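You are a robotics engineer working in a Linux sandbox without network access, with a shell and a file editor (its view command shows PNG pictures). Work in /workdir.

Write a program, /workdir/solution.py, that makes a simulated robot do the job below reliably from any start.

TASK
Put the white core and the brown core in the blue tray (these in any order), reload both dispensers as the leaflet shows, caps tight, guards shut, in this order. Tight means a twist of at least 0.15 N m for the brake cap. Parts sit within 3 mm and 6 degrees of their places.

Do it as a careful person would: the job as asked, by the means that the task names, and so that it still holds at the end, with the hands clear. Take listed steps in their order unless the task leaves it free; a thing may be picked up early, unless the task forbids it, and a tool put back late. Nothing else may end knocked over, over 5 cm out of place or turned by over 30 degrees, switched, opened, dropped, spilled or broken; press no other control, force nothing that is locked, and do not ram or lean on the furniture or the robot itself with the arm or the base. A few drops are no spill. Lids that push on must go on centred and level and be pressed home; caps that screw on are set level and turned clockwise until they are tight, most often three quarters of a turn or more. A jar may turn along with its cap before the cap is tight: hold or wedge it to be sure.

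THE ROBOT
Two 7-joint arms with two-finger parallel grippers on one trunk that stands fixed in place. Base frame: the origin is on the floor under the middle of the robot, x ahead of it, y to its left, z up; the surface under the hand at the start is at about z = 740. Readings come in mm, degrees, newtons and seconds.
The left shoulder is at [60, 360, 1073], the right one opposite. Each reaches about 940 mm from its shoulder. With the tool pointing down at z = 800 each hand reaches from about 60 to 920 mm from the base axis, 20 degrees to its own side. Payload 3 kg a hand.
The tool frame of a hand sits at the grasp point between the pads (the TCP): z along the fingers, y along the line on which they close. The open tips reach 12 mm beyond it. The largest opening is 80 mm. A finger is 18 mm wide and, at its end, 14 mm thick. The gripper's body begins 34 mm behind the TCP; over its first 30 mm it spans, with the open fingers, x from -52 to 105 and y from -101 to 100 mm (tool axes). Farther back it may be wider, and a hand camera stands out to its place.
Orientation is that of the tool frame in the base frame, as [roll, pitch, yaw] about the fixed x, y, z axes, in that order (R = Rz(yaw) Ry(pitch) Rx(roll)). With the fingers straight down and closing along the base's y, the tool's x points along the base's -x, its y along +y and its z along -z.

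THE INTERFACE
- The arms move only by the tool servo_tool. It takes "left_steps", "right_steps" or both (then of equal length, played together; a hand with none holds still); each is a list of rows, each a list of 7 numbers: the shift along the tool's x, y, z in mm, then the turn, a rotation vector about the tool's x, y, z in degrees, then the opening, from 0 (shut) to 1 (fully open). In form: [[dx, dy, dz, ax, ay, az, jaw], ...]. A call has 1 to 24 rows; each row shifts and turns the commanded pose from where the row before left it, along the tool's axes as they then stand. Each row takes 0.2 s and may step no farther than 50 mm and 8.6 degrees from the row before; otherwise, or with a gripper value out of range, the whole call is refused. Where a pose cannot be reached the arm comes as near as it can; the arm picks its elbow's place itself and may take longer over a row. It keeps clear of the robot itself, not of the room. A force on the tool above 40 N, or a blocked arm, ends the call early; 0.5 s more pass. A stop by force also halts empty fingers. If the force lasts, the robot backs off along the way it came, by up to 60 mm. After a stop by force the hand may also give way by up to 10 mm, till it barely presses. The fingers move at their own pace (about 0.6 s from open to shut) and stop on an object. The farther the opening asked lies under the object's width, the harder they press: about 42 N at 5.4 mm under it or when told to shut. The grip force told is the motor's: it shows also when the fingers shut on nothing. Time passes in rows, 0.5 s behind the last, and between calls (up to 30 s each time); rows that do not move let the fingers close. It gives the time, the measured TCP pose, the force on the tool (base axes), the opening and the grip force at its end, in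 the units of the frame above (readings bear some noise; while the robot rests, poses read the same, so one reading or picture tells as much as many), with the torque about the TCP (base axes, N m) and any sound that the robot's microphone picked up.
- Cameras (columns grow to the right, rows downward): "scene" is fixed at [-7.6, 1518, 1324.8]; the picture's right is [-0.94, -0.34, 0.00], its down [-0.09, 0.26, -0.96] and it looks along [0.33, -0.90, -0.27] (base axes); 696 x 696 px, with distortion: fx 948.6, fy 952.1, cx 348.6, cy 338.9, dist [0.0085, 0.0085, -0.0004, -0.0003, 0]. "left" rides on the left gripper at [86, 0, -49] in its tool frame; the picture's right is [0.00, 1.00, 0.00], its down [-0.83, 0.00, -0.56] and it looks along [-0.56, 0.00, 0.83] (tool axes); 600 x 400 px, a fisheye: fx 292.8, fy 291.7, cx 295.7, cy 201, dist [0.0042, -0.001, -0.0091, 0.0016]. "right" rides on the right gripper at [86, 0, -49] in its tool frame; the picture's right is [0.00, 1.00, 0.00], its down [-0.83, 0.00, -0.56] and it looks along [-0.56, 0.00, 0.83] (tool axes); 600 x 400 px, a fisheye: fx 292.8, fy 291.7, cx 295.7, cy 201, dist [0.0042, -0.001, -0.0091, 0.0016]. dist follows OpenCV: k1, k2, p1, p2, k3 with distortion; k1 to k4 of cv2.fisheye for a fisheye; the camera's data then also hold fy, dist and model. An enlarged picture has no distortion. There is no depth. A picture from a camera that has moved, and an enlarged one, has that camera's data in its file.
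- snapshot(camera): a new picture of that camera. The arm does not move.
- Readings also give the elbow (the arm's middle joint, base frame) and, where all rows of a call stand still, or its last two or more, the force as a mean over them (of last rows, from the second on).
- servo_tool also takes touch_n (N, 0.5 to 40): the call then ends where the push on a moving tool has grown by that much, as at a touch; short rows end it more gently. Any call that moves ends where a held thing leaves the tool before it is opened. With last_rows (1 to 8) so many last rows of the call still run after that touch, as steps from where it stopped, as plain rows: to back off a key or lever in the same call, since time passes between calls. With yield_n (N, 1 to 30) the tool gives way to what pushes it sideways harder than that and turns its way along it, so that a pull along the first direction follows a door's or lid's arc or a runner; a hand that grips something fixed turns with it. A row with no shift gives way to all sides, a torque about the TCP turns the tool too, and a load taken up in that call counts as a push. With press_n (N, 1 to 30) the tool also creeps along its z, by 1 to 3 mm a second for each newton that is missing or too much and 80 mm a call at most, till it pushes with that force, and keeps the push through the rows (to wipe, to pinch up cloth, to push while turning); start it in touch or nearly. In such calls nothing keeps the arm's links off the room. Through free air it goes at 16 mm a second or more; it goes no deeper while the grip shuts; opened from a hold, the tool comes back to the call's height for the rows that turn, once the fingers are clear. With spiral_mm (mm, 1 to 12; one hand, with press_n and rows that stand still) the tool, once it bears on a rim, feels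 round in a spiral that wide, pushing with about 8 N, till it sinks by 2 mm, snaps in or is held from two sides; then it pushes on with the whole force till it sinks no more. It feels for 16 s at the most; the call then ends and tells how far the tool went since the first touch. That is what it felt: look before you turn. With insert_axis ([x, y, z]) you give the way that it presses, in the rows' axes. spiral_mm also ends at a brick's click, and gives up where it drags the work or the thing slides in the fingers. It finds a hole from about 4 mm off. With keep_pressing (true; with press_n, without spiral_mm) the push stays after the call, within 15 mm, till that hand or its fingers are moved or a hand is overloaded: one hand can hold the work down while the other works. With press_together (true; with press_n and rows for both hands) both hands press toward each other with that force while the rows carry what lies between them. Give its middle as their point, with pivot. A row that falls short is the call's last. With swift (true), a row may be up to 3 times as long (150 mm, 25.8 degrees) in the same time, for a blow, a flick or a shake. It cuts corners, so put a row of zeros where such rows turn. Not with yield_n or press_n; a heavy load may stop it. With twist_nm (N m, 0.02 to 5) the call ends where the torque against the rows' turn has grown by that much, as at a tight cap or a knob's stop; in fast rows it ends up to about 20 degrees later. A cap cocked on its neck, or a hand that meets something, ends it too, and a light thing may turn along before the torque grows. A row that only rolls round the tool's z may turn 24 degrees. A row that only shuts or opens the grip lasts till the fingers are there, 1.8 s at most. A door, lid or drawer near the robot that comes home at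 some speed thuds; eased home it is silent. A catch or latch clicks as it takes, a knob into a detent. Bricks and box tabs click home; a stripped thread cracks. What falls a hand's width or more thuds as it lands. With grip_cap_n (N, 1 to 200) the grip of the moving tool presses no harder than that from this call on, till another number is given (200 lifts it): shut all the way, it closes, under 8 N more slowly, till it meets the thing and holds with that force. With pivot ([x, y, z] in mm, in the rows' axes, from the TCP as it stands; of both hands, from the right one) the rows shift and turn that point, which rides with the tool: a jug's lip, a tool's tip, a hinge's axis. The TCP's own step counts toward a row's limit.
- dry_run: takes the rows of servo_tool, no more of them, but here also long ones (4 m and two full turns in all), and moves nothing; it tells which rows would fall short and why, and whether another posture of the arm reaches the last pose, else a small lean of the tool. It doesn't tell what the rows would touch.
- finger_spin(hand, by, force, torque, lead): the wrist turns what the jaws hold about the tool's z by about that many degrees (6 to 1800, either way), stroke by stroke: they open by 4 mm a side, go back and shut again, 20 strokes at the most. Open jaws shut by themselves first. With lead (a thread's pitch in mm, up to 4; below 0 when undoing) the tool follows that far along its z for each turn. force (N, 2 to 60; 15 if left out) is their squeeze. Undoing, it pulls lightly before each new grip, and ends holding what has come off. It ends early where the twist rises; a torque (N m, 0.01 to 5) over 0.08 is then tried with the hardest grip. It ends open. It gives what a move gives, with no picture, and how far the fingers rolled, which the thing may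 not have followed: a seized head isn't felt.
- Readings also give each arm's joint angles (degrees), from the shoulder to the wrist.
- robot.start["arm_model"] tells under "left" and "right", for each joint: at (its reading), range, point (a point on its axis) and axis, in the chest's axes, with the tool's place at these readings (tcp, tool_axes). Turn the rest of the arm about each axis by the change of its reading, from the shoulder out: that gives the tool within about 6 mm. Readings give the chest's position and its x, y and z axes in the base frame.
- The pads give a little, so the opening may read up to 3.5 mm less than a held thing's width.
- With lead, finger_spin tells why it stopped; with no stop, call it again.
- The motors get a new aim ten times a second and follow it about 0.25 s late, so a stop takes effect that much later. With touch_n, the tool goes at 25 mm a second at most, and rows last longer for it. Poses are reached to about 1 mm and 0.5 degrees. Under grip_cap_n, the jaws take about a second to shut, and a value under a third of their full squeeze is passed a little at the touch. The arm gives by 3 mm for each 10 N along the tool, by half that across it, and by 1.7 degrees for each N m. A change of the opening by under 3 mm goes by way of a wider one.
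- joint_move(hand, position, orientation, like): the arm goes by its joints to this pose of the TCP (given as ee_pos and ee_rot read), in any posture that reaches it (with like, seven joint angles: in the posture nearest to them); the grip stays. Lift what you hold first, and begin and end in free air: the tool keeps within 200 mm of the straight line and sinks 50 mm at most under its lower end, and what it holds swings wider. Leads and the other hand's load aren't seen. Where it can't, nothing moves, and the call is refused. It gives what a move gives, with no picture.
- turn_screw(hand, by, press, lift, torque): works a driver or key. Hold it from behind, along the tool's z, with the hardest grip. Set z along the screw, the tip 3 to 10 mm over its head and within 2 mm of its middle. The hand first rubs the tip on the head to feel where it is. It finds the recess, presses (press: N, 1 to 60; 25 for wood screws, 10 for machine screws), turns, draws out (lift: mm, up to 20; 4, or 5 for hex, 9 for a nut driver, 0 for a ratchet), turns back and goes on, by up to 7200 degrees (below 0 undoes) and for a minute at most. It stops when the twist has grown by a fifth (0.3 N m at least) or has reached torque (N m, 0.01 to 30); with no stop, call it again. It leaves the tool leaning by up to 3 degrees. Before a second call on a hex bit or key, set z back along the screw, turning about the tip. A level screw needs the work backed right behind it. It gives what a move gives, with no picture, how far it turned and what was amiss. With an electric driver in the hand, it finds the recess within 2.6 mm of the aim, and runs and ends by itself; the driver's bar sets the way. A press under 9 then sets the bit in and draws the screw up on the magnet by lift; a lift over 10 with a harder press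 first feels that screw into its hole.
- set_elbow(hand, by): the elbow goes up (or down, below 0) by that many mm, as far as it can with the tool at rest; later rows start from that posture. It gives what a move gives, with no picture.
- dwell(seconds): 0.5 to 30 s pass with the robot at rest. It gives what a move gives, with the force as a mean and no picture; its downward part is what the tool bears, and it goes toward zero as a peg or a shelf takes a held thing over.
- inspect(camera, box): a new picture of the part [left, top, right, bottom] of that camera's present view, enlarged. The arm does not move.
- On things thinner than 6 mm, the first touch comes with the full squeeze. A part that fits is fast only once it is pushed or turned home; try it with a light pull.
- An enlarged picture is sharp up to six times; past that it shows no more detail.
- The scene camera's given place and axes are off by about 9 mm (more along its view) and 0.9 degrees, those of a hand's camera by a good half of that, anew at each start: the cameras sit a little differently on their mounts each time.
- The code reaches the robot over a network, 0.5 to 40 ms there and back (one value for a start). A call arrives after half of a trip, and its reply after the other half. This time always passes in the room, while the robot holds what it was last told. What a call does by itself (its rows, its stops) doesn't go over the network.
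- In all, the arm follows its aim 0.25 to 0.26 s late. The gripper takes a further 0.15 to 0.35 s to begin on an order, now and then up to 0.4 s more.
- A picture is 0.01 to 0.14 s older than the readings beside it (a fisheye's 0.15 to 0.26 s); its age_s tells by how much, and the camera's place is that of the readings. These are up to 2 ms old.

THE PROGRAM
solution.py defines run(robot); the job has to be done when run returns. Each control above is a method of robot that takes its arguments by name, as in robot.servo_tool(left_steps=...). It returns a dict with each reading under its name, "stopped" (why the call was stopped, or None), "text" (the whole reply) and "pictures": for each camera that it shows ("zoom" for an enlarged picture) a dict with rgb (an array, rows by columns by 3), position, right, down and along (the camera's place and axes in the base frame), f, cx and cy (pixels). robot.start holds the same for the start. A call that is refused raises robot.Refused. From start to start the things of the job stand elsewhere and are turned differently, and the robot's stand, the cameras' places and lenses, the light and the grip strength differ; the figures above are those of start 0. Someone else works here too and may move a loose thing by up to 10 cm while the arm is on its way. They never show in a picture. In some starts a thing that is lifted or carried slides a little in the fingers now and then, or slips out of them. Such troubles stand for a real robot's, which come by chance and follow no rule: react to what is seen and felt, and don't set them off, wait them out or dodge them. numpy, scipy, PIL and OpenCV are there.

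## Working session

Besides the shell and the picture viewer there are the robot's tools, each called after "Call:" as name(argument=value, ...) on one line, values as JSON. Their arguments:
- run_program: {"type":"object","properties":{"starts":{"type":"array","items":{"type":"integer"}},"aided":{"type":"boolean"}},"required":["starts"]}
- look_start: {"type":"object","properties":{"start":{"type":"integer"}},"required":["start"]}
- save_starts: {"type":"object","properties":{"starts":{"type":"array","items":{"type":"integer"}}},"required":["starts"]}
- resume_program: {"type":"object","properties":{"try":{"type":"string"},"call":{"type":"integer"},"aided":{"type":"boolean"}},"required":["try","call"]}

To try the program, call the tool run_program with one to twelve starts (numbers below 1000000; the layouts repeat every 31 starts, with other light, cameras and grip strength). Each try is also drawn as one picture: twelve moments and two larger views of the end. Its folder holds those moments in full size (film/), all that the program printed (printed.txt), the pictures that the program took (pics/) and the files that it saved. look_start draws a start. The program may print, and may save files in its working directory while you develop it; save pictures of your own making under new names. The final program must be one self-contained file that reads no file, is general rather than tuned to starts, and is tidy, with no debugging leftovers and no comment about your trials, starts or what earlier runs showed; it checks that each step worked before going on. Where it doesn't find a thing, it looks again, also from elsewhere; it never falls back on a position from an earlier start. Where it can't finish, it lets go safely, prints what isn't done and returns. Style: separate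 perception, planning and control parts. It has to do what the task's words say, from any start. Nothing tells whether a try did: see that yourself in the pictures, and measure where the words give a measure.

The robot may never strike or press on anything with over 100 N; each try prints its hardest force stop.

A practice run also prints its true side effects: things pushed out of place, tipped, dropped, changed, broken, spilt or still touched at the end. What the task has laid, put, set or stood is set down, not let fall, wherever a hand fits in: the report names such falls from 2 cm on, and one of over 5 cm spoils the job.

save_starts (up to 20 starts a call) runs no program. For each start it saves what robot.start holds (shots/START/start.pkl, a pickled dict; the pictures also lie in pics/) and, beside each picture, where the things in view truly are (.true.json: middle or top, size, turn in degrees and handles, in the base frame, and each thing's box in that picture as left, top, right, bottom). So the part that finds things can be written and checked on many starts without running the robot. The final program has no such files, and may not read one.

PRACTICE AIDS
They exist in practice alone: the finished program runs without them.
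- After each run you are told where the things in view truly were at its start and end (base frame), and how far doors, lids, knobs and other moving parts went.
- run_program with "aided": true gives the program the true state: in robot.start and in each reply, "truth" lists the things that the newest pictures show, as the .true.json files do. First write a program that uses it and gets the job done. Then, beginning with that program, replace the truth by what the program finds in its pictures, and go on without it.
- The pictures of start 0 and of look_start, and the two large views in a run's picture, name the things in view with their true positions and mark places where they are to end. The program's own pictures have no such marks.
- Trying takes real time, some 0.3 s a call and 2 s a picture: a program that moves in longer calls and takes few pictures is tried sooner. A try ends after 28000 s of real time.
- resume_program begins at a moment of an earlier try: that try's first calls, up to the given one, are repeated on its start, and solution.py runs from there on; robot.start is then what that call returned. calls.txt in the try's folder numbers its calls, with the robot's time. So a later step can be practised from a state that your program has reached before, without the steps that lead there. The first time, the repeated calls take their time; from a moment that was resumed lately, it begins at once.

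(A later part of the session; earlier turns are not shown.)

```bash
cd /workdir && ls && wc -l src/*.py && cat build.sh && cat src/a_*.py src/b_*.py src/c_*.py
```

```text
__pycache__
build.sh
cache
dbg.py
dev.py
drops.py
drops2.py
e50.py
e51.py
e52.py
e53.py
e54.py
ed.py
ev.sh
ex.py
ex2.py
ex3.py
ex4.py
ex_base.py
lg.sh
mont.py
o1
o1.txt
o2
o2.txt
old
pics
prep.py
runs
shots
sim.py
solution.py
src
src_0400
start0
t1.py
t10.py
t11.py
t12.py
t13.py
t14.py
t2.py
t20.py
t21.py
t22.py
t23.py
t24.py
t25.py
t26.py
t27.py
t28.py
t29.py
t3.py
t30.py
t31.py
t32.py
t33.py
t34.py
t35.py
t36.py
t37.py
t38.py
t39.py
t4.py
t40.py
t41.py
t42.py
t43.py
t44.py
t45.py
t46.py
t47.py
t48.py
t49.py
t5.py
t50.py
t51.py
t52.py
t53.py
t6.py
t7.py
t8.py
t9.py
tr.sh
v
  145 src/a_geometry.py
  159 src/b_parts.py
  122 src/c_view.py
  141 src/d_edges.py
  131 src/e_looks.py
  326 src/f_find.py
  156 src/g_plan.py
  253 src/h_moves.py
  172 src/i_control.py
  503 src/j_work.py
 2108 total
#!/bin/sh
cd /workdir; if [ "$1" = clean ]; then cat src/*.py > solution.py; else cat src/*.py dbg.py > solution.py; fi; python -m py_compile solution.py && python -m pyflakes solution.py 2>/dev/null; true
"""Reload two hand tape dispensers as the leaflet shows.

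Parts of this file: geometry and part models, perception, planning, control, the job.
Lengths are in mm and angles in degrees; a pose is a 4 x 4 matrix in the base frame.
"""
from collections import Counter
from contextlib import suppress
from functools import lru_cache, partial
from itertools import product
from types import SimpleNamespace as Plan

import cv2
import numpy as np
from scipy.optimize import least_squares
from scipy.spatial.transform import Rotation

# ======================================================================== geometry

UP = np.array([0.0, 0.0, 1.0])


class Trouble(Exception):
    """A step did not work out; it may be tried again."""


class Dropped(Trouble):
    """The thing in the hand has left it."""


class Lost(Exception):
    """There is no use in trying again."""


def rot(axis, degrees):
    return Rotation.from_euler(axis, degrees, degrees=True).as_matrix()


def rotvec(R):
    return Rotation.from_matrix(R).as_rotvec(degrees=True)


def from_rotvec(v):
    return Rotation.from_rotvec(v, degrees=True).as_matrix()


def pose(p=(0, 0, 0), R=None):
    T = np.eye(4)
    T[:3, 3] = p
    if R is not None:
        T[:3, :3] = R
    return T


def flat(x, y, z, yaw=0.0):
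    """Pose of a thing that stands upright."""
    return pose((x, y, z), rot("z", yaw))


def shifted(T, shift):
    return pose(T[:3, 3] + shift, T[:3, :3])


def inv(T):
    return pose(-T[:3, :3].T @ T[:3, 3], T[:3, :3].T)


def apply(T, points):
    return np.asarray(points, float) @ T[:3, :3].T + T[:3, 3]


def unit(v):
    v = np.asarray(v, float)
    return v / np.maximum(np.linalg.norm(v, axis=-1, keepdims=True), 1e-9)


def wrap(degrees):
    return (degrees + 180.0) % 360.0 - 180.0


def heading(degrees):
    a = np.radians(degrees)
    return np.stack([np.cos(a), np.sin(a), np.zeros_like(a)], axis=-1)


def bearing(v):
    return float(np.degrees(np.arctan2(v[1], v[0])))


def yaw_of(T):
    return bearing(T[:3, 0])


def angle_between(a, b):
    return float(np.degrees(np.arccos(np.clip(unit(a) @ unit(b), -1, 1))))


def tilt_of(T):
    return angle_between(T[:3, 2], UP)


def gap_xy(a, b):
    return float(np.linalg.norm(np.asarray(a)[:2] - np.asarray(b)[:2]))


def distance(a, b):
    """Between the origins of two poses."""
    return float(np.linalg.norm(a[:3, 3] - b[:3, 3]))


def turn_between(a, b):
    """The smallest rotation that takes direction a to direction b."""
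    return from_rotvec(unit(np.cross(a, b)) * angle_between(a, b))


def pointing_down(yaw, lean=0.0):
    """Tool axes with the fingers down. At yaw 0 the camera is on the robot's side; lean raises it."""
    return rot("z", yaw) @ np.diag([-1.0, 1.0, -1.0]) @ rot("y", lean)


def tool_yaw(T):
    return bearing(T[:3, 1]) - 90.0


def tool_lean(T):
    return float(np.degrees(np.arcsin(T[2, 0])))


def raised(T, height):
    return shifted(T, UP * height)


def ring(radius, z, count=48, start=0.0, end=360.0, centre=(0, 0)):
    a = np.linspace(start, end, count, endpoint=(end - start) < 360)
    return heading(a) * radius + [centre[0], centre[1], z]


def prism(outline, z0, z1):
    outline = np.asarray(outline, float)[:, :2]
    return np.vstack([np.c_[outline, np.full(len(outline), z)] for z in (z0, z1)])


def rectangle(length, width, centre=(0, 0), yaw=0.0):
    corners = np.array([[1, 1, 0], [-1, 1, 0], [-1, -1, 0], [1, -1, 0]]) * [length / 2, width / 2, 0]
    return apply(flat(centre[0], centre[1], 0, yaw), corners)[:, :2]



# ======================================================================== the parts
# A solid is the vertex array of a convex block; a part is a list of solids in its own frame,
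# whose origin is the middle of its foot.


def top_of(solid):
    return float(solid[:, 2].max())


def disc(radius, z0, z1, centre=(0, 0)):
    return prism(ring(radius, 0, 24 if radius < 20 else 60, centre=centre), z0, z1)


def strip(one_side, other_side, z0, z1):
    """Blocks that fill the space between two lines of equally many points."""
    a, b = np.asarray(one_side, float), np.asarray(other_side, float)
    return [prism([a[i], a[i + 1], b[i + 1], b[i]], z0, z1) for i in range(len(a) - 1)]


def band(inner, outer, z0, z1, start=0.0, end=359.99):
    count = int((end - start) / 15) + 2
    return strip(ring(inner, 0, count, start, end), ring(outer, 0, count, start, end), z0, z1)


def box(x, y, z):
    return prism([(x[0], y[0]), (x[1], y[0]), (x[1], y[1]), (x[0], y[1])], *z)


TABLE_Z = 740.0

# The board's frame is that of the right-hand nest, on the board's top, with x toward the leaflet.
BOARD_THICKNESS = 12.2
BOARD_SLAB = box((-55, 145), (-152, 264), (-BOARD_THICKNESS, 0))
NEST_Y = {"teal": 0.0, "orange": 190.0}
NEST_DOT, NEST_DOT_RADIUS = (114.9, 47.95), 15.9
NEST_STOPS = ([apply(flat(0, 0, 0, a), np.vstack([box((44.6, 53), (-8, 8), (0, 0))[:4],
                                                  box((46.5, 53), (-8, 8), (7.5, 7.5))[:4]]))
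               for a in (70, 145, -145, -70)]
              + [np.vstack([disc(4.4, 0, 6.7, peg), ring(3.1, 8.9, 24, centre=peg)])
                 for peg in ((103.4, 17.2), (109.9, -32.7))])
BOARD_STOPS = [stop + [0, y, 0] for y in NEST_Y.values() for stop in NEST_STOPS]
LEAFLET = [box((146 + 4 * i, 345), (-165, 268), (-BOARD_THICKNESS, 7.0 * i)) for i in range(38)]
RACK = box((-192, -92), (-146, -102), (-BOARD_THICKNESS, 1.8))
RACK_PINS = [disc(2.5, 0, 15, (x, -124)) for x in (-170, -114)]
TABLE_TOP = box((-243, 340), (-465, 568), (-BOARD_THICKNESS, -BOARD_THICKNESS))
WALL = box((340, 900), (-1500, 1500), (0, 2000))
SILL_X, SILL_Z = 280.0, 285.0

# A dispenser's frame is in the middle of its hub, with x toward the blade.
SEAT_Z = 12.0
HUB_TOP, CAP_DOWN, CAP_SEAT, STUD_TOP = 46.0, 47.0, 50.3, 61.0
PIN, PIN_TOP = (86.8, 3.6), 46.0
HINGE = (92.0, -21.2)
PLATE_X = (25, 35, 42, 52, 60, 68, 80, 89, 93, 105, 119)
PLATE = [disc(43.9, 0, 3.7)] + strip(
    np.c_[PLATE_X, (35, 28.3, 23.2, 19.6, 16.8, 15.6, 16.5, 17.1, 16.0, 7.1, -0.3)],
    np.c_[PLATE_X, (-33, -29.7, -27.9, -26.3, -25.4, -24.7, -23.7, -25.3, -26.3, -27, -24)], 0, 3.7)
HUB_INNER, HUB_OUTER, HUB_RIM = 33.7, 36.9, 44.6
HUB = [s for a in (0, 180) for s in band(HUB_INNER, HUB_OUTER, 0, HUB_RIM, a - 52, a + 52)]
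NOSE = prism([(132.3, -9), (120.5, -3), (104.5, -19.5), (104.7, -26.5), (116.3, -26.5)], 0, 50)
FITTINGS = [disc(7, 0, 46.6), disc(3, 0, STUD_TOP), disc(3, 0, PIN_TOP, PIN), disc(8, 5, 51, HINGE)]

# The guard in the frame of its hinge, as it stands at GUARD_OPEN degrees; at 0 it is home.
GUARD_OPEN, GUARD_TOP = 70.0, 49.5
GUARD_FACE = np.array([(13, 3.2), (10.6, -33.8), (7.7, -68.8), (6.3, -78.8), (4.3, -88.8), (1.2, -98.8),
                       (-3.7, -108.8), (-9, -116.3), (-14.5, -122.8)])
GUARD = strip(GUARD_FACE, GUARD_FACE - [2.2, 0], SEAT_Z, GUARD_TOP)

CORE_INNER, CORE_OUTER, CORE_HEIGHT = 37.8, 42.5, 36.0
ROLL_INNER, ROLL_OUTER, ROLL_HEIGHT = 38.1, 60.0, 35.0
ROLLER_RADIUS, ROLLER_HEIGHT = 8.5, 36.0
LYING = 35.0  # a roller tilted more than this lies on its side
END_OVER_END = pose(UP * ROLLER_HEIGHT, rot("x", 180))
CAP_RADIUS, KNOB_RADIUS, CAP_HEIGHT = 43.0, 15.0, 23.0
TRAY_SIZE, TRAY_HEIGHT, TRAY_FLOOR = (215.0, 115.0), 29.5, 4.0
TRAY_OUTSIDE = np.vstack([ring(9, z, 4, a, a + 90, corner) for size, z in (((188, 89), 0), ((197, 97), TRAY_HEIGHT))
                          for a, corner in zip((0, 90, 180, 270), rectangle(*size))])

SOLIDS = {
    "dispenser": PLATE + HUB + [NOSE] + FITTINGS,
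    "core": band(CORE_INNER, CORE_OUTER, 0, CORE_HEIGHT),
    "roll": band(ROLL_INNER, ROLL_OUTER, 0, ROLL_HEIGHT),
    "roller": [disc(ROLLER_RADIUS, 0, ROLLER_HEIGHT)],
    "cap": [disc(CAP_RADIUS, 0, 3), disc(KNOB_RADIUS, 0, CAP_HEIGHT)],
    "tray": [prism(rectangle(205, 105), 0, TRAY_FLOOR)]
    + strip(rectangle(*TRAY_SIZE)[[0, 1, 2, 3, 0]], rectangle(205, 105)[[0, 1, 2, 3, 0]], 0, TRAY_HEIGHT),
}


def guard_frame(angle):
    return flat(*HINGE, 0, angle - GUARD_OPEN)


class Thing:
    """A loose part: its kind and colour, and its pose once it has been seen."""

    def __init__(self, colour, kind, T=None):
        self.colour, self.kind, self.pose = colour, kind, T
        self.guard = GUARD_OPEN if kind == "dispenser" else None
        self.last_pose = T  # kept while the thing is out of sight
        self.base = None  # the dispenser or tray that carries it
        self.goal, self.held = None, False
        self.turned = 0.0  # how far a cap has been screwed on

    def __str__(self):
        return f"the {self.colour} {self.kind}"

    def guard_solids(self, T):
        return [] if self.guard is None else [apply(T @ guard_frame(self.guard), s) for s in GUARD]

    def solids(self, T=None):
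        """In the base frame, for the thing where it is or at pose T."""
        T = self.pose if T is None else T
        return [apply(T, s) for s in SOLIDS[self.kind]] + self.guard_solids(T)

    def middle(self, T=None):
        centre = {"dispenser": (42, -5, 25), "cap": (0, 0, 10)}.get(self.kind, (0, 0, 18))
        return apply(self.pose if T is None else T, centre)

    def motion_since(self, T):
        """The rigid motion that brought the thing from pose T to where it is, less a round thing's spin."""
        if not self.round:
            return self.pose @ inv(T)
        axis = self.pose[:3, 2] * np.sign(self.pose[:3, 2] @ T[:3, 2] + 1e-9)
        return pose(self.middle(), turn_between(T[:3, 2], axis)) @ pose(-self.middle(T))

    def lies(self, T=None):
        return self.kind == "roller" and tilt_of(self.pose if T is None else T) > LYING

    @property
    def done(self):
        return self.goal is not None and self.goal.met(self)

    @property
    def round(self):
        return self.kind not in ("dispenser", "tray")

    @property
    def radius(self):
        return {"dispenser": 95, "core": 48, "roll": 65, "roller": 22, "cap": 46, "tray": 125}[self.kind]


# The hand in the tool frame. The camera's axes are right, down and along its view.
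TIP = 12.0
FULL_OPENING = 80.0
WRIST = np.vstack([ring(85, z, 24) for z in range(-260, -124, 27)])
CAMERA_MOUNT = pose((86, 0, -49), rot("y", -34.23) @ rot("z", 90))


def hand_boxes(opening):
    """(x range, y range, z range) of the blocks of the hand."""
    finger = [((-9, 9), (0, 14.2), (-6, TIP)), ((-9.5, 9.5), (5, 19.5), (-14, -6)),
              ((-10, 10), (9, 25.5), (-35, -14))]
    fingers = [(x, sorted(side * (np.array(y) + opening / 2)), z) for x, y, z in finger for side in (1, -1)]
    return fingers + [((-20, 20), (-101, 101), (-112, -34.6)), ((-53, -20), (-18, 18), (-82, -45)),
                      ((70, 108), (-13, 13), (-82, -49)), ((20, 70), (-13, 13), (-112, -75)),
                      ((-45, 45), (-45, 45), (-125, -105))]

# ======================================================================== perception: pictures


class View:
    """A hand camera's picture, with the tool's pose, the camera's pose on the tool and the fingers' opening."""

    def __init__(self, picture, tool, mount, opening):
        self.rgb = np.asarray(picture["rgb"])
        self.f, self.cx, self.cy = picture["f"], picture["cx"], picture["cy"]
        self.fy = picture.get("fy", self.f)
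        self.fisheye = np.asarray(picture["dist"], float) if picture.get("model") == "fisheye" else None
        self.tool, self.pose = tool, tool @ mount
        self.smooth = cv2.GaussianBlur(self.rgb.astype(np.float32), (0, 0), 0.7)
        self.free_range = self.range_to_hand(opening)

    @property
    def eye(self):
        return self.pose[:3, 3]

    def project(self, points, camera=None):
        """Pixel places of base-frame points."""
        q = apply(inv(self.pose if camera is None else camera), points)
        if self.fisheye is None:
            scale = 1.0 / np.maximum(q[..., 2], 1.0)
        else:
            r = np.maximum(np.hypot(q[..., 0], q[..., 1]), 1e-9)
            t = np.arctan2(r, q[..., 2])
            scale = t * (1 + sum(k * t ** (2 * i + 2) for i, k in enumerate(self.fisheye))) / r
        return np.stack([self.cx + self.f * q[..., 0] * scale, self.cy + self.fy * q[..., 1] * scale], -1)

    def rays(self, pixels):
        xy = (np.asarray(pixels, float) - [self.cx, self.cy]) / [self.f, self.fy]
        if self.fisheye is None:
            d = np.concatenate([xy, np.ones_like(xy[..., :1])], -1)
        else:
            r = np.maximum(np.linalg.norm(xy, axis=-1, keepdims=True), 1e-9)
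            t = r
            for _ in range(5):
                t = r / (1 + sum(k * t ** (2 * i + 2) for i, k in enumerate(self.fisheye)))
            d = np.concatenate([xy / r * np.sin(t), np.cos(t)], -1)
        return unit(d) @ self.pose[:3, :3].T

    def range_to_hand(self, opening):
        """For every fourth pixel, how far the camera sees before it meets its own hand."""
        h, w = self.rgb.shape[:2]
        pixels = np.dstack(np.meshgrid(np.arange(1.5, w + 2, 4), np.arange(1.5, h + 2, 4)))
        rays = self.rays(pixels)
        direction, origin = rays @ self.tool[:3, :3] + 1e-9, apply(inv(self.tool), self.eye)
        free = np.full(pixels.shape[:2], np.inf)
        for block in hand_boxes(opening)[:7]:
            meets = (np.array(block) + [-2.0, 2.0] - origin[:, None]) / direction[..., None]
            enters, leaves = meets.min(-1).max(-1), meets.max(-1).min(-1)
            free = np.where((enters < leaves) & (enters > 0), np.minimum(free, enters), free)
        if self.fisheye is not None:
            free[np.hypot(pixels[..., 0] - self.cx, pixels[..., 1] - self.cy) > 1.03 * w / 2] = 0
        return free

    def shows(self, points, margin=2):
        """Which points lie in the picture and are not behind the hand."""
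        h, w = self.rgb.shape[:2]
        offset = np.asarray(points, float) - self.eye
        u, v = np.moveaxis(self.project(points), -1, 0)
        inside = (u >= margin) & (u < w - 1 - margin) & (v >= margin) & (v < h - 1 - margin)
        free = self.free_range[np.clip(v, 0, h - 1).astype(int) // 4, np.clip(u, 0, w - 1).astype(int) // 4]
        return inside & (offset @ self.pose[:3, 2] > 1) & (np.linalg.norm(offset, axis=-1) < free)

    def overlooks(self, points):
        """Which points the picture shows from near enough and steeply enough to tell what stands there."""
        sight = self.eye - points
        return self.shows(points) & (unit(sight)[..., 2] > 0.55) & (np.linalg.norm(sight, axis=-1) < 560)

    def pixel_size(self, point):
        """How many mm a pixel spans there."""
        return float(np.linalg.norm(point - self.eye) / self.f)

    def mask(self, solids):
        """For each pixel, the top height of the highest of these base-frame solids that covers it, or 0."""
        covered = np.zeros(self.rgb.shape[:2], np.float32)
        for solid in sorted(solids, key=top_of):
            if ((solid - self.eye) @ self.pose[:3, 2]).min() > 5:
                corners = np.clip(self.project(solid), -4000, 4000) * 8
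                cv2.fillConvexPoly(covered, cv2.convexHull(corners.astype(np.int32)), top_of(solid), shift=3)
        return covered

    def sample(self, pixels, image=None):
        grid = np.asarray(pixels, np.float32)
        return cv2.remap(self.smooth if image is None else image, grid[..., 0], grid[..., 1],
                         cv2.INTER_LINEAR, borderMode=cv2.BORDER_REPLICATE)


class Grid:
    """Square cells over a part of the table: rows run along x, columns along y."""

    def __init__(self, low, high, step):
        self.low, self.step = np.asarray(low, float)[:2], step
        self.shape = tuple(np.ceil((np.asarray(high)[:2] - self.low) / step).astype(int) + 1)

    def points(self, z):
        rows, columns = np.indices(self.shape)
        return self.place(rows, columns, np.full(self.shape, float(z)))

    def place(self, row, column, z):
        return np.stack([self.low[0] + row * self.step, self.low[1] + column * self.step, z], -1)

    def cells(self, points):
        """Row and column indices of base-frame points."""
        index = np.rint((np.asarray(points)[..., :2] - self.low) / self.step).astype(int)
        return tuple(np.moveaxis(np.clip(index, 0, np.array(self.shape) - 1), -1, 0))

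    def fill(self, image, solid, value):
        """Paint the cells under a convex solid."""
        corners = (solid[:, :2] - self.low)[:, ::-1] / self.step * 8
        cv2.fillConvexPoly(image, cv2.convexHull(np.rint(corners).astype(np.int32)), value, shift=3)

    def heights(self, solids):
        """For each cell, the top of the highest solid over it, or 0."""
        heights = np.zeros(self.shape, np.float32)
        for solid in sorted(solids, key=top_of):
            self.fill(heights, solid, top_of(solid))
        return heights
```

```bash
cd /workdir && cat src/d_*.py src/e_*.py
```

```text
# ======================================================================== perception: fitting edges
# A model is a function (pose, view) -> list of Edges. Edge points are in the thing's own frame and
# run counterclockwise round the side that `cue` rates higher; with no cue any change of colour counts.
# Where `inside` is given, it has to accept the colour on that side.


class Edges:
    def __init__(self, points, ahead, cue=None, inside=None):
        self.points, self.ahead, self.cue, self.inside = points, ahead, cue, inside

    def only(self, keep):
        return Edges(self.points[keep], self.ahead[keep], self.cue, self.inside)


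def arc(radius, z, cue=None, start=0.0, end=360.0, centre=(0, 0), hole=False):
    count = int(max(16, radius * 2.5) * (end - start) / 360) + 2
    turn = -0.5 if hole else 0.5
    return Edges(ring(radius, z, count, start, end, centre),
                 ring(radius, z, count, start + turn, end + turn, centre), cue)


def loop(corners, cue=None, spacing=2.0):
    """Points at even steps along a closed line."""
    corners = np.vstack([corners, corners[:1]])
    travelled = np.r_[0, np.cumsum(np.linalg.norm(np.diff(corners, axis=0), axis=1))]
    stations = np.arange(spacing / 2, travelled[-1], spacing)
    side = np.searchsorted(travelled, stations) - 1
    along = unit(corners[side + 1] - corners[side])
    points = corners[side] + along * (stations - travelled[side])[:, None]
    return Edges(points, points + 0.2 * along, cue)


def skin_points(solids):
    """Points along the lower and upper rims of upright solids."""
    return np.vstack([loop(rim, spacing=4.0).points for solid in solids for rim in np.split(solid, 2)])


def across(view, T, edges):
    """Pixel places of edge points, and the unit steps along the edge and out of it."""
    at = view.project(apply(T, edges.points))
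    along = unit(view.project(apply(T, edges.ahead)) - at)
    return at, along, np.stack([-along[:, 1], along[:, 0]], -1)


def silhouette(solids, T, view, cue=None, inside=None, spacing=2.0):
    """The outline of a group of solids."""
    rims = []
    for solid in solids:
        pixels = view.project(apply(T, solid)).astype(np.float32)
        rims.append(loop(solid[cv2.convexHull(pixels, clockwise=True, returnPoints=False)[:, 0]], spacing=spacing))
    edges = Edges(np.vstack([r.points for r in rims]), np.vstack([r.ahead for r in rims]), cue, inside)
    at, _, outward = across(view, T, edges)
    covered = view.mask([apply(T, s) for s in solids])
    return edges.only(view.sample((at + 2.5 * outward)[None], covered)[0] == 0)


def find_edges(view, T, edges, reach, least=6.0):
    """Search across the drawn edges, `reach` pixels each way: (points, pixels, normals, number tried)."""
    edges = edges.only(view.shows(apply(T, edges.points), 4))
    points = edges.points
    a, along, normal = across(view, T, edges)
    if not len(a):
        return points, a, a, 0
    s = np.arange(-reach - 2, reach + 2.01, 0.5)
    line = a[:, None] + s[None, :, None] * normal[:, None]
    profile = sum(view.sample(line + k * along[:, None]) for k in (-1.5, 0, 1.5)) / 3
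    if edges.cue is None:
        step = np.linalg.norm(profile[:, :-4] - profile[:, 4:], axis=-1) / np.sqrt(3)
    else:
        value = edges.cue(profile)
        step = value[:, :-4] - value[:, 4:]
    if edges.inside is not None:
        step = step * edges.inside(view.sample(line - 2.5 * normal[:, None]))[:, 2:-2]
    s = s[2:-2]
    left, mid, right = step[:, :-2], step[:, 1:-1], step[:, 2:]
    peaks = np.where((mid >= left) & (mid > right) & (mid > least), np.sqrt(np.maximum(mid, 0)), 0)
    best = np.argmax(peaks * np.exp(-(s[1:-1] / (1.5 * reach)) ** 2), 1)
    i = np.arange(len(a))
    bend = np.minimum(left[i, best] - 2 * mid[i, best] + right[i, best], -1e-6)
    offset = s[1:-1][best] + 0.25 * (left[i, best] - right[i, best]) / bend
    found = peaks[i, best] > 0
    return points[found], (a + offset[:, None] * normal)[found], normal[found], len(a)


class Fit:
    """Result of a fit: parameters, the share of drawn edge points that met an edge, and how many did."""

    def __init__(self, x, share, count):
        self.x, self.share, self.count, self.pose = x, share, count, None


def tamed(misses, scale):
    """Misses, of which those far beyond `scale` count little in a sum of squares."""
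    return np.sign(misses) * scale * np.sqrt(np.log1p((misses / scale) ** 2))


def fit_edges(views, model, place, slack, reaches, camera=None):
    """Fit parameters x, which start at zero and are held loosely to it within `slack`.

    place(x) is the thing's pose; camera(x, view), if given, is the pose of a view's camera.
    """
    slack = np.asarray(slack, float)
    x = np.zeros(len(slack))
    for reach in reaches:
        matches, tried = [], 0
        for view in views:
            if camera is not None:
                view.pose = camera(x, view)
            found = [find_edges(view, place(x), edges, reach) for edges in model(place(x), view)]
            tried += sum(f[3] for f in found)
            matches.append([view] + [np.vstack([f[k] for f in found]) for k in range(3)])

        def misses(y):
            T = place(y)
            return np.concatenate([((v.project(apply(T, p), camera and camera(y, v)) - u) * n).sum(1)
                                   for v, p, u, n in matches])

        if sum(len(m[1]) for m in matches) < 12:
            return Fit(x, 0.0, 0)
        x = least_squares(lambda y: np.r_[tamed(misses(y), max(0.6, reach / 5)), y / slack], x,
                          x_scale=slack, max_nfev=25).x
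    count = int((np.abs(misses(x)) < 1.3).sum())
    return Fit(x, count / max(tried, 1), count)


def fit_pose(views, model, guess, slack, reaches=(14, 8, 4, 3), frame=None):
    """Refine a pose. slack: how far it may be off along and about the axes of `frame`; 0 fixes it."""
    slack = np.asarray(slack, float)
    free = slack > 0
    frame = pose(guess[:3, 3]) if frame is None else frame
    local = inv(frame) @ guess

    def place(x):
        full = np.zeros(6)
        full[free] = x
        return frame @ pose(full[:3], from_rotvec(full[3:])) @ local

    fit = fit_edges(views, model, place, slack[free], reaches)
    fit.pose = place(fit.x)
    return fit


# ======================================================================== perception: how the parts look


def darkness(rgb):
    return -rgb.mean(-1)


def paleness(rgb):
    return rgb.min(-1)


def channels(red, green, blue):
    return lambda rgb: rgb @ np.array([red, green, blue], np.float32)


def blackness(rgb):
    """Rises as the light falls, the more so against green and strong colours; a colour cast does not change it."""
    red, green, blue = np.moveaxis(rgb, -1, 0)
    return 0.42 * (red + blue) - 1.84 * green - 1.5 * np.maximum(np.maximum(red, blue) - 1.3 * green, 0)


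# What rises at a part's edge, from whatever may lie behind it to the part.
TINT = {"orange": channels(0.7, -0.7, 0), "teal": channels(-0.7, 0.35, 0.35), "purple": channels(0, -0.7, 0.7),
        "blue": channels(-0.7, 0, 0.7), "red": channels(0.7, -0.7, 0), "yellow": channels(0.35, 0.35, -0.7),
        "grey": paleness, "black": blackness}

# Hue, its spread and the least saturation.
HUES = {"orange": (17, 10, 0.5), "teal": (176, 14, 0.3), "purple": (250, 18, 0.3), "blue": (218, 14, 0.25),
        "red": (5, 9, 0.3), "yellow": (48, 9, 0.45), "brown": (32, 12, 0.25)}


def ramp(value, zero_at, one_at):
    return np.clip((value - zero_at) / (one_at - zero_at), 0, 1)


def likeness(rgb, colour, sheen=False):
    """How well pixels show a colour, from 0 to 1; with sheen, black may mirror the colours around it."""
    hue, saturation, value = np.moveaxis(cv2.cvtColor(rgb.astype(np.float32), cv2.COLOR_RGB2HSV), -1, 0)
    green, warm = (channels(*mix)(rgb) / (rgb.mean(-1) + 20) for mix in ((-0.5, 1, -0.5), (1, 0, -1)))
    if colour == "black":
        neutral = ramp(green - 0.06 * sheen, 0.11, 0.03) * ramp(np.abs(warm) - 0.45 * sheen, 0.6, 0.4)
        return neutral * ramp(value, 125, 45)
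    if colour in ("white", "grey"):
        return ramp(green, 0.13, 0.05) * ramp(saturation, 0.3, 0.2) * ramp(np.log(value + 1), np.log(25), np.log(200))
    middle, spread, least = HUES[colour]
    return np.exp(-(wrap(hue - middle) / spread) ** 2) * ramp(saturation, least, least + 0.15)


def is_black(rgb):
    return ramp(likeness(rgb, "black", sheen=True), 0.1, 0.4)


def board_edges(T, view):
    dots = [arc(NEST_DOT_RADIUS, 0, TINT[colour], centre=np.add(NEST_DOT, (0, y))) for colour, y in NEST_Y.items()]
    return dots + [silhouette(BOARD_STOPS, T, view, darkness)]


def part_edges(thing, T, view):
    cue = TINT.get(thing.colour)
    if thing.kind == "core":
        rims = [arc(CORE_OUTER, CORE_HEIGHT), arc(CORE_INNER, CORE_HEIGHT, hole=True)]
        return rims + [silhouette([disc(CORE_OUTER, 0, CORE_HEIGHT)], T, view)] if thing.held else rims
    if thing.kind == "roll":
        return [silhouette([disc(ROLL_OUTER, 0, ROLL_HEIGHT)], T, view, cue), arc(ROLL_INNER, ROLL_HEIGHT, hole=True)]
    if thing.kind == "cap":
        return [silhouette(SOLIDS["cap"], T, view, cue), arc(KNOB_RADIUS, CAP_HEIGHT)]
    if thing.kind == "tray":
        return [silhouette([TRAY_OUTSIDE], T, view, cue, spacing=4.0)]
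    if thing.kind == "roller":
        outline = silhouette(SOLIDS["roller"], T, view, cue, is_black, 1.0)
        # Seen from near by, the upper end is often lighter than the side and would be taken for the background.
        return [outline.only(outline.points[:, 2] < ROLLER_HEIGHT - 3) if thing.held else outline]
    rims = [arc(radius, HUB_RIM, cue, a - 48, a + 48, hole=radius == HUB_INNER)
            for radius in (HUB_INNER, HUB_OUTER) for a in (0, 180)]
    return [silhouette(PLATE + HUB + [NOSE], T, view, cue)] + rims


def guard_edges(T, view):
    return [silhouette(GUARD, T, view, TINT["purple"])]


class Covers:
    """Base-frame solids that hide what lies behind and under their tops."""

    def __init__(self, solids):
        self.solids = [solid for solid in solids if np.ptp(solid[:, :2], axis=0).max() > 7]  # pins hide next to nothing
        self.masks = {}

    def leave(self, view, points):
        """Which of these points the view shows."""
        if view not in self.masks:
            self.masks[view] = cv2.dilate(view.mask(self.solids), np.ones((5, 5), np.uint8))
        return view.shows(points) & (view.sample(view.project(points)[None], self.masks[view])[0] < points[:, 2] + 4)

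    def trim(self, model, T, view):
        """What is left of an edge model."""
        return [edges.only(self.leave(view, apply(T, edges.points))) for edges in model(T, view) if len(edges.points)]


def patch(xs, ys, z):
    return np.array([(x, y, z) for x in xs for y in ys], float)


def rings(radii, z, count=24):
    return np.vstack([ring(radius, z, count) for radius in radii])


class Pattern:
    """Points that show a part's colour from above, points beside it that do not, and the turns that differ."""

    def __init__(self, inside, outside, yaws=(0,), resting=np.eye(4)):
        self.inside, self.outside, self.yaws, self.resting = inside, outside, yaws, resting


ON_ITS_SIDE = pose((-ROLLER_HEIGHT / 2, 0, ROLLER_RADIUS), rot("y", 90))
PATTERNS = {
    "dispenser": [Pattern(np.vstack([rings((14, 28), 12, 12), patch(range(52, 81, 7), (-16, -5, 6), 4),
                                     patch((95, 102), (-2, 4), 4), patch((115, 119), (-16, -12), 50)]),
                          np.vstack([ring(58, 0, 16, 50, 310), patch(range(60, 121, 12), (-42, 32), 0)]),
                          range(0, 360, 6))],
    "core": [Pattern(ring(40.2, CORE_HEIGHT), rings((31, 50), CORE_HEIGHT))],
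    "roll": [Pattern(rings((50, 56), ROLL_HEIGHT), rings((25, 70), ROLL_HEIGHT))],
    "cap": [Pattern(rings((24, 37), 3), ring(52, 3))],
    "tray": [Pattern(patch(range(-100, 101, 10), range(-50, 51, 10), 15),
                     loop(prism(rectangle(245, 145), 15, 15)[:4], spacing=8).points, range(0, 180, 5))],
    "roller": [Pattern(np.vstack([ring(4, z, 6) for z in (8, 18, 28)]), ring(20, 18)),
               Pattern(patch(range(-14, 15, 4), (-5, 0, 5), 10),
                       loop(prism(rectangle(50, 30), 10, 10)[:4], spacing=4).points, range(0, 180, 15), ON_ITS_SIDE)],
}
```

```bash
cd /workdir && cat src/f_*.py
```

```text
# ======================================================================== perception: finding things

ENOUGH, SURE, CLEAR = 0.45, 0.55, 0.8  # shares of a thing's edges that are seen where a fit draws them


class Scene:
    """What is known of the table: the board's pose and the loose things."""

    def __init__(self, board):
        self.board = board
        self.dispensers = [Thing(colour, "dispenser") for colour in NEST_Y]
        self.cores = [Thing(colour, "core") for colour in ("white", "brown")]
        self.rolls = [Thing(colour, "roll") for colour in ("red", "yellow")]
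        self.caps = [Thing("grey", "cap") for _ in NEST_Y]
        self.rollers = [Thing("black", "roller") for _ in NEST_Y]
        self.tray = Thing("blue", "tray")
        self.things = self.dispensers + [self.tray] + self.rolls + self.cores + self.caps + self.rollers

    @property
    def table_z(self):
        return self.board[2, 3] - BOARD_THICKNESS

    def nest(self, colour):
        return self.board @ flat(0, NEST_Y[colour], 0)

    def fixed(self, solids):
        return [apply(self.board, solid) for solid in solids]

    def over(self, block, points, inset=0.0):
        """Which points lie over a block of the bench."""
        local = apply(inv(self.board), points)[..., :2]
        return np.all((local > block.min(0)[:2] + inset) & (local < block.max(0)[:2] - inset), axis=-1)

    def ground(self, points):
        """The height of the table, the board or the rack under these points."""
        rise = np.select([self.over(block, points) for block in (BOARD_SLAB, RACK)],
                         [BOARD_THICKNESS, np.ptp(RACK[:, 2])])
        return self.table_z + rise

    def others(self, thing):
        return [t for t in self.things if t is not thing and t.pose is not None]

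    def riders(self, thing):
        return [t for t in self.others(thing) if t.base is thing]

    def move(self, thing, T):
        """Note a thing's pose; what it carries goes with it."""
        for rider in self.riders(thing):
            self.move(rider, T @ inv(thing.last_pose) @ rider.pose)
        thing.pose = thing.last_pose = T

    def covers(self, thing, T):
        """What may hide a thing at this pose."""
        near = [t for t in self.others(thing) if gap_xy(t.middle(), T[:3, 3]) < t.radius + thing.radius + 80 or t.held]
        return Covers([solid for t in near for solid in t.solids()] + thing.guard_solids(T))


def dark_spots(rgb, size):
    """How much darker than its surroundings each cell is, from 0 to 1."""
    grey = rgb.mean(-1)
    return 1 - grey / (cv2.morphologyEx(grey, cv2.MORPH_CLOSE, np.ones((size, size), np.uint8)) + 5)


def match(evidence, grid, inside, outside, yaws):
    """Slide a pattern of points over a map: per cell the best mean inside less mean outside, and its yaw."""
    half = int(np.linalg.norm(np.vstack([inside, outside])[:, :2], axis=1).max() / grid.step) + 2
    small = Grid((-half * grid.step,) * 2, (half * grid.step,) * 2, grid.step)
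    best, best_yaw = np.full(grid.shape, -np.inf), np.zeros(grid.shape)
    for yaw in yaws:
        kernel = np.zeros((2 * half + 1,) * 2, np.float32)
        for points, weight in ((inside, 1.0), (outside, -1.0)):
            np.add.at(kernel, small.cells(apply(flat(0, 0, 0, yaw), points)), weight / len(points))
        score = cv2.filter2D(evidence.astype(np.float32), -1, kernel, borderType=cv2.BORDER_CONSTANT)
        best_yaw[score > best] = yaw
        best = np.maximum(best, score)
    return best, best_yaw


def peaks(score, yaws, grid, z, count, apart):
    """The best few separate places in a score map, as (score, pose)."""
    score, found = score.astype(np.float32), []
    for _ in range(count):
        row, column = np.unravel_index(np.argmax(score), score.shape)
        found.append((float(score[row, column]), flat(*grid.place(row, column, z), yaws[row, column])))
        cv2.circle(score, (int(column), int(row)), int(apart / grid.step), -1.0, -1)
    return found


def find_board(views):
    """The board's rough pose from the dark stops of its nests, or None."""
    grid, z = Grid((350, -450), (1000, 450), 2.0), TABLE_Z + BOARD_THICKNESS
    stops = np.array([stop.mean(0) for stop in BOARD_STOPS])
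    around = np.vstack([ring(17, 0, 8, centre=stop) for stop in stops])
    plane, fits = grid.points(z + 4), []
    for view in views:
        evidence = cv2.GaussianBlur(dark_spots(view.sample(view.project(plane)), 13) * view.shows(plane), (0, 0), 1.0)
        for _, guess in peaks(*match(evidence, grid, stops, around, np.arange(-30, 30.1, 1.5)), grid, z, 3, 20):
            fits.append(fit_pose([view], board_edges, guess, (8, 8, 4, 0, 0, 3), (5, 3, 3)))
    best = max(fits, key=lambda fit: fit.count)
    return best.pose if best.count > 100 and best.share > 0.4 else None


def calibrate(views_by_hand, board):
    """Fit the board's pose and each camera's place on its hand together: (fit, camera mounts)."""
    slot = {id(view): 4 + 6 * i for i, views in enumerate(views_by_hand) for view in views}

    def mount(x, i):
        return CAMERA_MOUNT @ pose(x[i:i + 3], from_rotvec(x[i + 3:i + 6]))

    def place(x):
        return flat(board[0, 3] + x[0], board[1, 3] + x[1], TABLE_Z + BOARD_THICKNESS + x[2], yaw_of(board) + x[3])

    views = sum(views_by_hand, [])
    fit = fit_edges(views, board_edges, place, [10, 10, 0.3, 3] + [5, 5, 12, 0.7, 0.7, 0.7] * len(views_by_hand),
                    (12, 9, 6, 4, 3, 3), lambda x, view: view.tool @ mount(x, slot[id(view)]))
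    fit.pose = place(fit.x)
    return fit, [mount(fit.x, 4 + 6 * i) for i in range(len(views_by_hand))]


def best_views(views, thing, T, count=3):
    """The views that show a thing at this pose nearest and most fully."""
    middle = thing.middle(T)
    around = ring(0.8 * thing.radius, middle[2], 12, centre=middle)
    worth = [view.shows(around).mean() ** 2 / view.pixel_size(middle) for view in views]
    return [views[i] for i in np.argsort(worth)[::-1][:count] if worth[i] > 0] or views[:1]


def colour_share(views, thing, T, covers):
    points = apply(T, PATTERNS[thing.kind][0].inside)
    shown = np.vstack([view.sample(view.project(points)[None])[0][covers.leave(view, points)] for view in views])
    return float(likeness(shown[None], thing.colour, sheen=True).mean()) if len(shown) else 0.0


def fit_thing(scene, thing, views, guess, slack, reaches, frame=None):
    """Fit a thing's pose; the fit's share is cut where little is seen or the colour is not the thing's."""
    covers = scene.covers(thing, guess)
    model = partial(covers.trim, partial(part_edges, thing))
    fit = fit_pose(views, model, guess, slack, reaches, pose(thing.middle(guess)) if frame is None else frame)
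    fit.share *= ramp(fit.count, 0, 30) * ramp(colour_share(views, thing, fit.pose, covers), 0.15, 0.35)
    if thing.kind == "roller" and tilt_of(fit.pose) > 90:
        fit.pose = fit.pose @ END_OVER_END
    return fit


def best_of(fits):
    """The first clear one of these fits, or else the best."""
    best = Fit(None, -1.0, 0)
    for fit in fits:
        best = max(best, fit, key=lambda f: f.share)
        if best.share > CLEAR:
            break
    return best


def fit_resting(scene, thing, views, guess):
    """Fit a thing that keeps its height and its tilt."""
    lying = thing.lies(guess)
    slack = (8, 8, 0, 0, 0, 0 if thing.round and not lying else 0.7 if thing.done else 10)
    starts = [(0, (5, 3, 3)), (0, (12, 7, 4, 3))] + lying * [(-5, (5, 3, 3)), (5, (5, 3, 3))]
    return best_of(fit_thing(scene, thing, views, shifted(guess, along * guess[:3, 2] * [1, 1, 0]), slack, reaches)
                   for along, reaches in starts)


def plainer(plain, askew):
    """Of two fits, the one that lets a thing lie askew only if it is clearly better and truly differs."""
    a, b = plain.pose, askew.pose
    differs = angle_between(a[:3, 2], b[:3, 2]) > 3 or abs(a[2, 3] - b[2, 3]) > 3
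    return askew if differs and askew.share > plain.share + 0.12 else plain


def lowest_pose(scene, thing, T):
    """How a thing would come to rest, on whatever stands there, with its middle over where it is at pose T."""
    middle = thing.middle(T)
    grid = Grid(middle - 130, middle + 130, 1.5)
    under = [solid for t in scene.others(thing) if not t.held for solid in t.solids()]
    heights = np.maximum(grid.heights(under + scene.fixed(BOARD_STOPS + RACK_PINS)), scene.ground(grid.points(0)))
    skin = np.vstack([skin_points(SOLIDS[thing.kind]), PATTERNS[thing.kind][0].inside * [1, 1, 0]])
    options = []
    for tilt, way in product(range(0, 53, 4), range(0, 360, 15)):
        tilted = pose(middle, from_rotvec(tilt * heading(way))) @ shifted(T, -middle)
        points = apply(tilted, skin)
        options.append(raised(tilted, (heights[grid.cells(points)] - points[:, 2]).max()))
    return min(options, key=lambda P: thing.middle(P)[2])


def fit_settled(scene, thing, views, guess):
    """Fit a thing that should rest as guessed but may have come to lie askew or on top of something."""
    def starts():
        if resting.share > 0.1:
            yield resting.pose
        for T in (guess, resting.pose) if not thing.done else ():
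            lowest = lowest_pose(scene, thing, T)
            if thing.middle(lowest)[2] > thing.middle(T)[2] + 2:
                yield lowest

    resting = fit_resting(scene, thing, views, guess)
    if resting.share > CLEAR or (thing.kind == "roller" and not thing.lies(guess)):
        return resting
    askew = best_of(fit_thing(scene, thing, views, start, (8, 8, 5, 6, 6, 6), reaches)
                    for start in starts() for reaches in ((5, 4, 3), (12, 8, 6, 4, 3)))
    if askew.pose is None or (thing.done and thing.middle(askew.pose)[2] < thing.middle(guess)[2] - 1.5):
        return resting
    return plainer(resting, askew)


def fit_in_hand(scene, thing, view):
    """Fit a thing between the pads, where it can have slid down and, less often, aside or round."""
    reaches = [round(mm / view.pixel_size(view.tool[:3, 3])) + 2 for mm in (4, 2.5, 1.2, 0.6, 0.4)]
    tool, axis = view.tool, thing.pose[:3, 2]
    pads = pose(tool[:3, 3], turn_between(tool[:3, 2], axis * np.sign(axis @ tool[:3, 2])) @ tool[:3, :3])

    def fit(slides, swings, aside, swing_slack):
        slack = (aside, 0.3, 4, 0, swing_slack, 0 if thing.round else 0.7)
        starts = [pads @ pose(slide, rot("y", swing)) @ inv(pads) for slide in slides for swing in swings]
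        return best_of(fit_thing(scene, thing, [view], T @ thing.pose, slack, reaches, pads) for T in starts)

    if thing.kind == "roller":  # too small for one picture to tell its distance or its tilt
        return fit([(0, 0, slide) for slide in (0, 6, 12, -6)], (0,), 0, 0)
    best = fit([(0, 0, 0)], (0,), 1, 0)
    if best.share < CLEAR:
        slid = fit(((0, 0, 6), (0, 0, 12), (6, 0, 0), (-6, 0, 0), (0, 0, -6)), (0,), 1, 0)
        best = slid if slid.share > best.share + 0.15 else best
    return best if best.share > CLEAR else plainer(best, fit(((0, 0, 0), (0, 0, 6)), (0, 12, -12), 3.5, 5))


def guard_angle(dispenser, views):
    """How far a dispenser's guard stands open, or None if the views do not show it."""
    face = np.vstack([np.c_[GUARD_FACE[1:], np.full(len(GUARD_FACE) - 1, z)] for z in (25, 35, 45)])
    maps = [likeness(view.smooth, "purple").astype(np.float32) for view in views]

    def purple(angle):
        points = apply(dispenser.pose @ guard_frame(angle), face)
        return np.mean([view.sample(view.project(points)[None], m)[0] * view.shows(points)
                        for view, m in zip(views, maps)])

    rough = max(np.arange(0.0, 111), key=purple)
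    if purple(rough) < 0.08:
        return None
    fit = fit_pose(views, guard_edges, dispenser.pose @ guard_frame(rough), (0, 0, 0, 0, 0, 4), (8, 5, 3))
    return rough + (fit.x[0] if fit.count > 20 else 0.0)


def colour_map(scene, thing, views, grid, height, known):
    """Where the pictures show a thing's colour at this height over the ground, outside of some known things."""
    points = grid.points(0)
    points[..., 2] = scene.ground(points) + height
    solids = [solid for t in known for solid in t.solids()] + scene.fixed(BOARD_STOPS)
    total, weights = np.zeros(grid.shape), np.zeros(grid.shape)
    for view in views:
        pixels, sight = view.project(points), view.eye - points
        steepness = 2 if thing.kind == "roller" else 8
        weight = unit(sight)[..., 2] ** steepness * (300 / np.linalg.norm(sight, axis=-1)) ** 2
        weight *= view.overlooks(points) & (view.sample(pixels, view.mask(solids)) == 0)
        total += weight * view.sample(pixels, likeness(view.smooth, thing.colour).astype(np.float32))
        weights += weight
    return total / (weights + 0.02) * ~scene.over(LEAFLET[0], points)


def guesses(scene, thing, views):
    """Rough poses at which a thing may be: in its usual seats, on the bare table, or on top of something."""
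    if thing.kind == "core":
        yield from (raised(d.pose, SEAT_Z) for d in scene.dispensers if d.pose is not None)
    yield from thing.goal.places(scene, thing) if thing.goal else ()
    corners = apply(scene.board, TABLE_TOP)
    grid = Grid(corners.min(0) - 60, corners.max(0) + 60, 2.0)
    on_table = scene.over(TABLE_TOP, grid.points(0))
    twins = [t for t in scene.others(thing) if t.colour == thing.colour]
    searches = [scene.others(thing)] + [twins] * (thing.last_pose is not None)
    for known, pattern in product(searches, PATTERNS[thing.kind]):
        evidence = colour_map(scene, thing, views, grid, np.median(pattern.inside[:, 2]), known)
        score, yaws = match(evidence, grid, pattern.inside, pattern.outside, pattern.yaws)
        best = peaks(score * on_table, yaws, grid, 0, 5, 0.6 * thing.radius + 10)
        yield from (raised(T, scene.ground(T[:3, 3])) @ pattern.resting
                    for value, T in best if value > max(0.06, best[0][0] / 2.5))


def find_thing(scene, thing, views):
    """A thing's pose anywhere on the table in these views, or None."""
    def credible(fit):
        middle = thing.middle(fit.pose)
        return scene.over(TABLE_TOP, middle) and any(view.overlooks(middle) for view in views)

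    fitter = fit_settled if len(views) > 1 else fit_resting
    best = best_of(filter(credible, (fitter(scene, thing, best_views(views, thing, guess, 4), guess)
                                     for guess in guesses(scene, thing, views))))
    return best.pose if best.share > SURE else None


def in_plain_view(views, thing):
    middle = thing.middle()
    around = ring(thing.radius, middle[2], 12, centre=middle)
    return any(view.shows(around).all() and view.overlooks(middle) for view in views)


def update_scene(scene, views, wanted=(), settling=()):
    """Check the things that these views show, and follow those that have moved.

    A wanted thing that the views do not bear out loses its pose; any other keeps it.
    """
    strayed = []
    for thing in scene.things:
        if thing.held or thing.pose is None:
            continue
        if thing in wanted or (thing.base is None and in_plain_view(views, thing)):
            fitter = fit_settled if thing in settling else fit_resting
            fit = fitter(scene, thing, best_views(views, thing, thing.pose), thing.pose)
            if fit.share < ENOUGH:
                strayed += [thing] * (thing in wanted or not thing.done or len(views) > 1)
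            elif thing in wanted or (fit.share > CLEAR and gap_xy(thing.middle(fit.pose), thing.middle()) > 3):
                scene.move(thing, fit.pose)
    for thing in strayed:
        thing.pose = None
    for thing in scene.things:
        if thing.pose is None and not thing.held and (thing in strayed or thing in wanted):
            found = find_thing(scene, thing, views)
            if found is not None:
                scene.move(thing, found)
                thing.base = thing.goal.base if thing.done else None
            elif thing not in wanted:
                thing.pose = thing.last_pose
    for dispenser in scene.dispensers:
        if dispenser.pose is not None and not dispenser.held and in_plain_view(views, dispenser):
            angle = guard_angle(dispenser, best_views(views, dispenser, dispenser.pose))
            dispenser.guard = dispenser.guard if angle is None else angle
```

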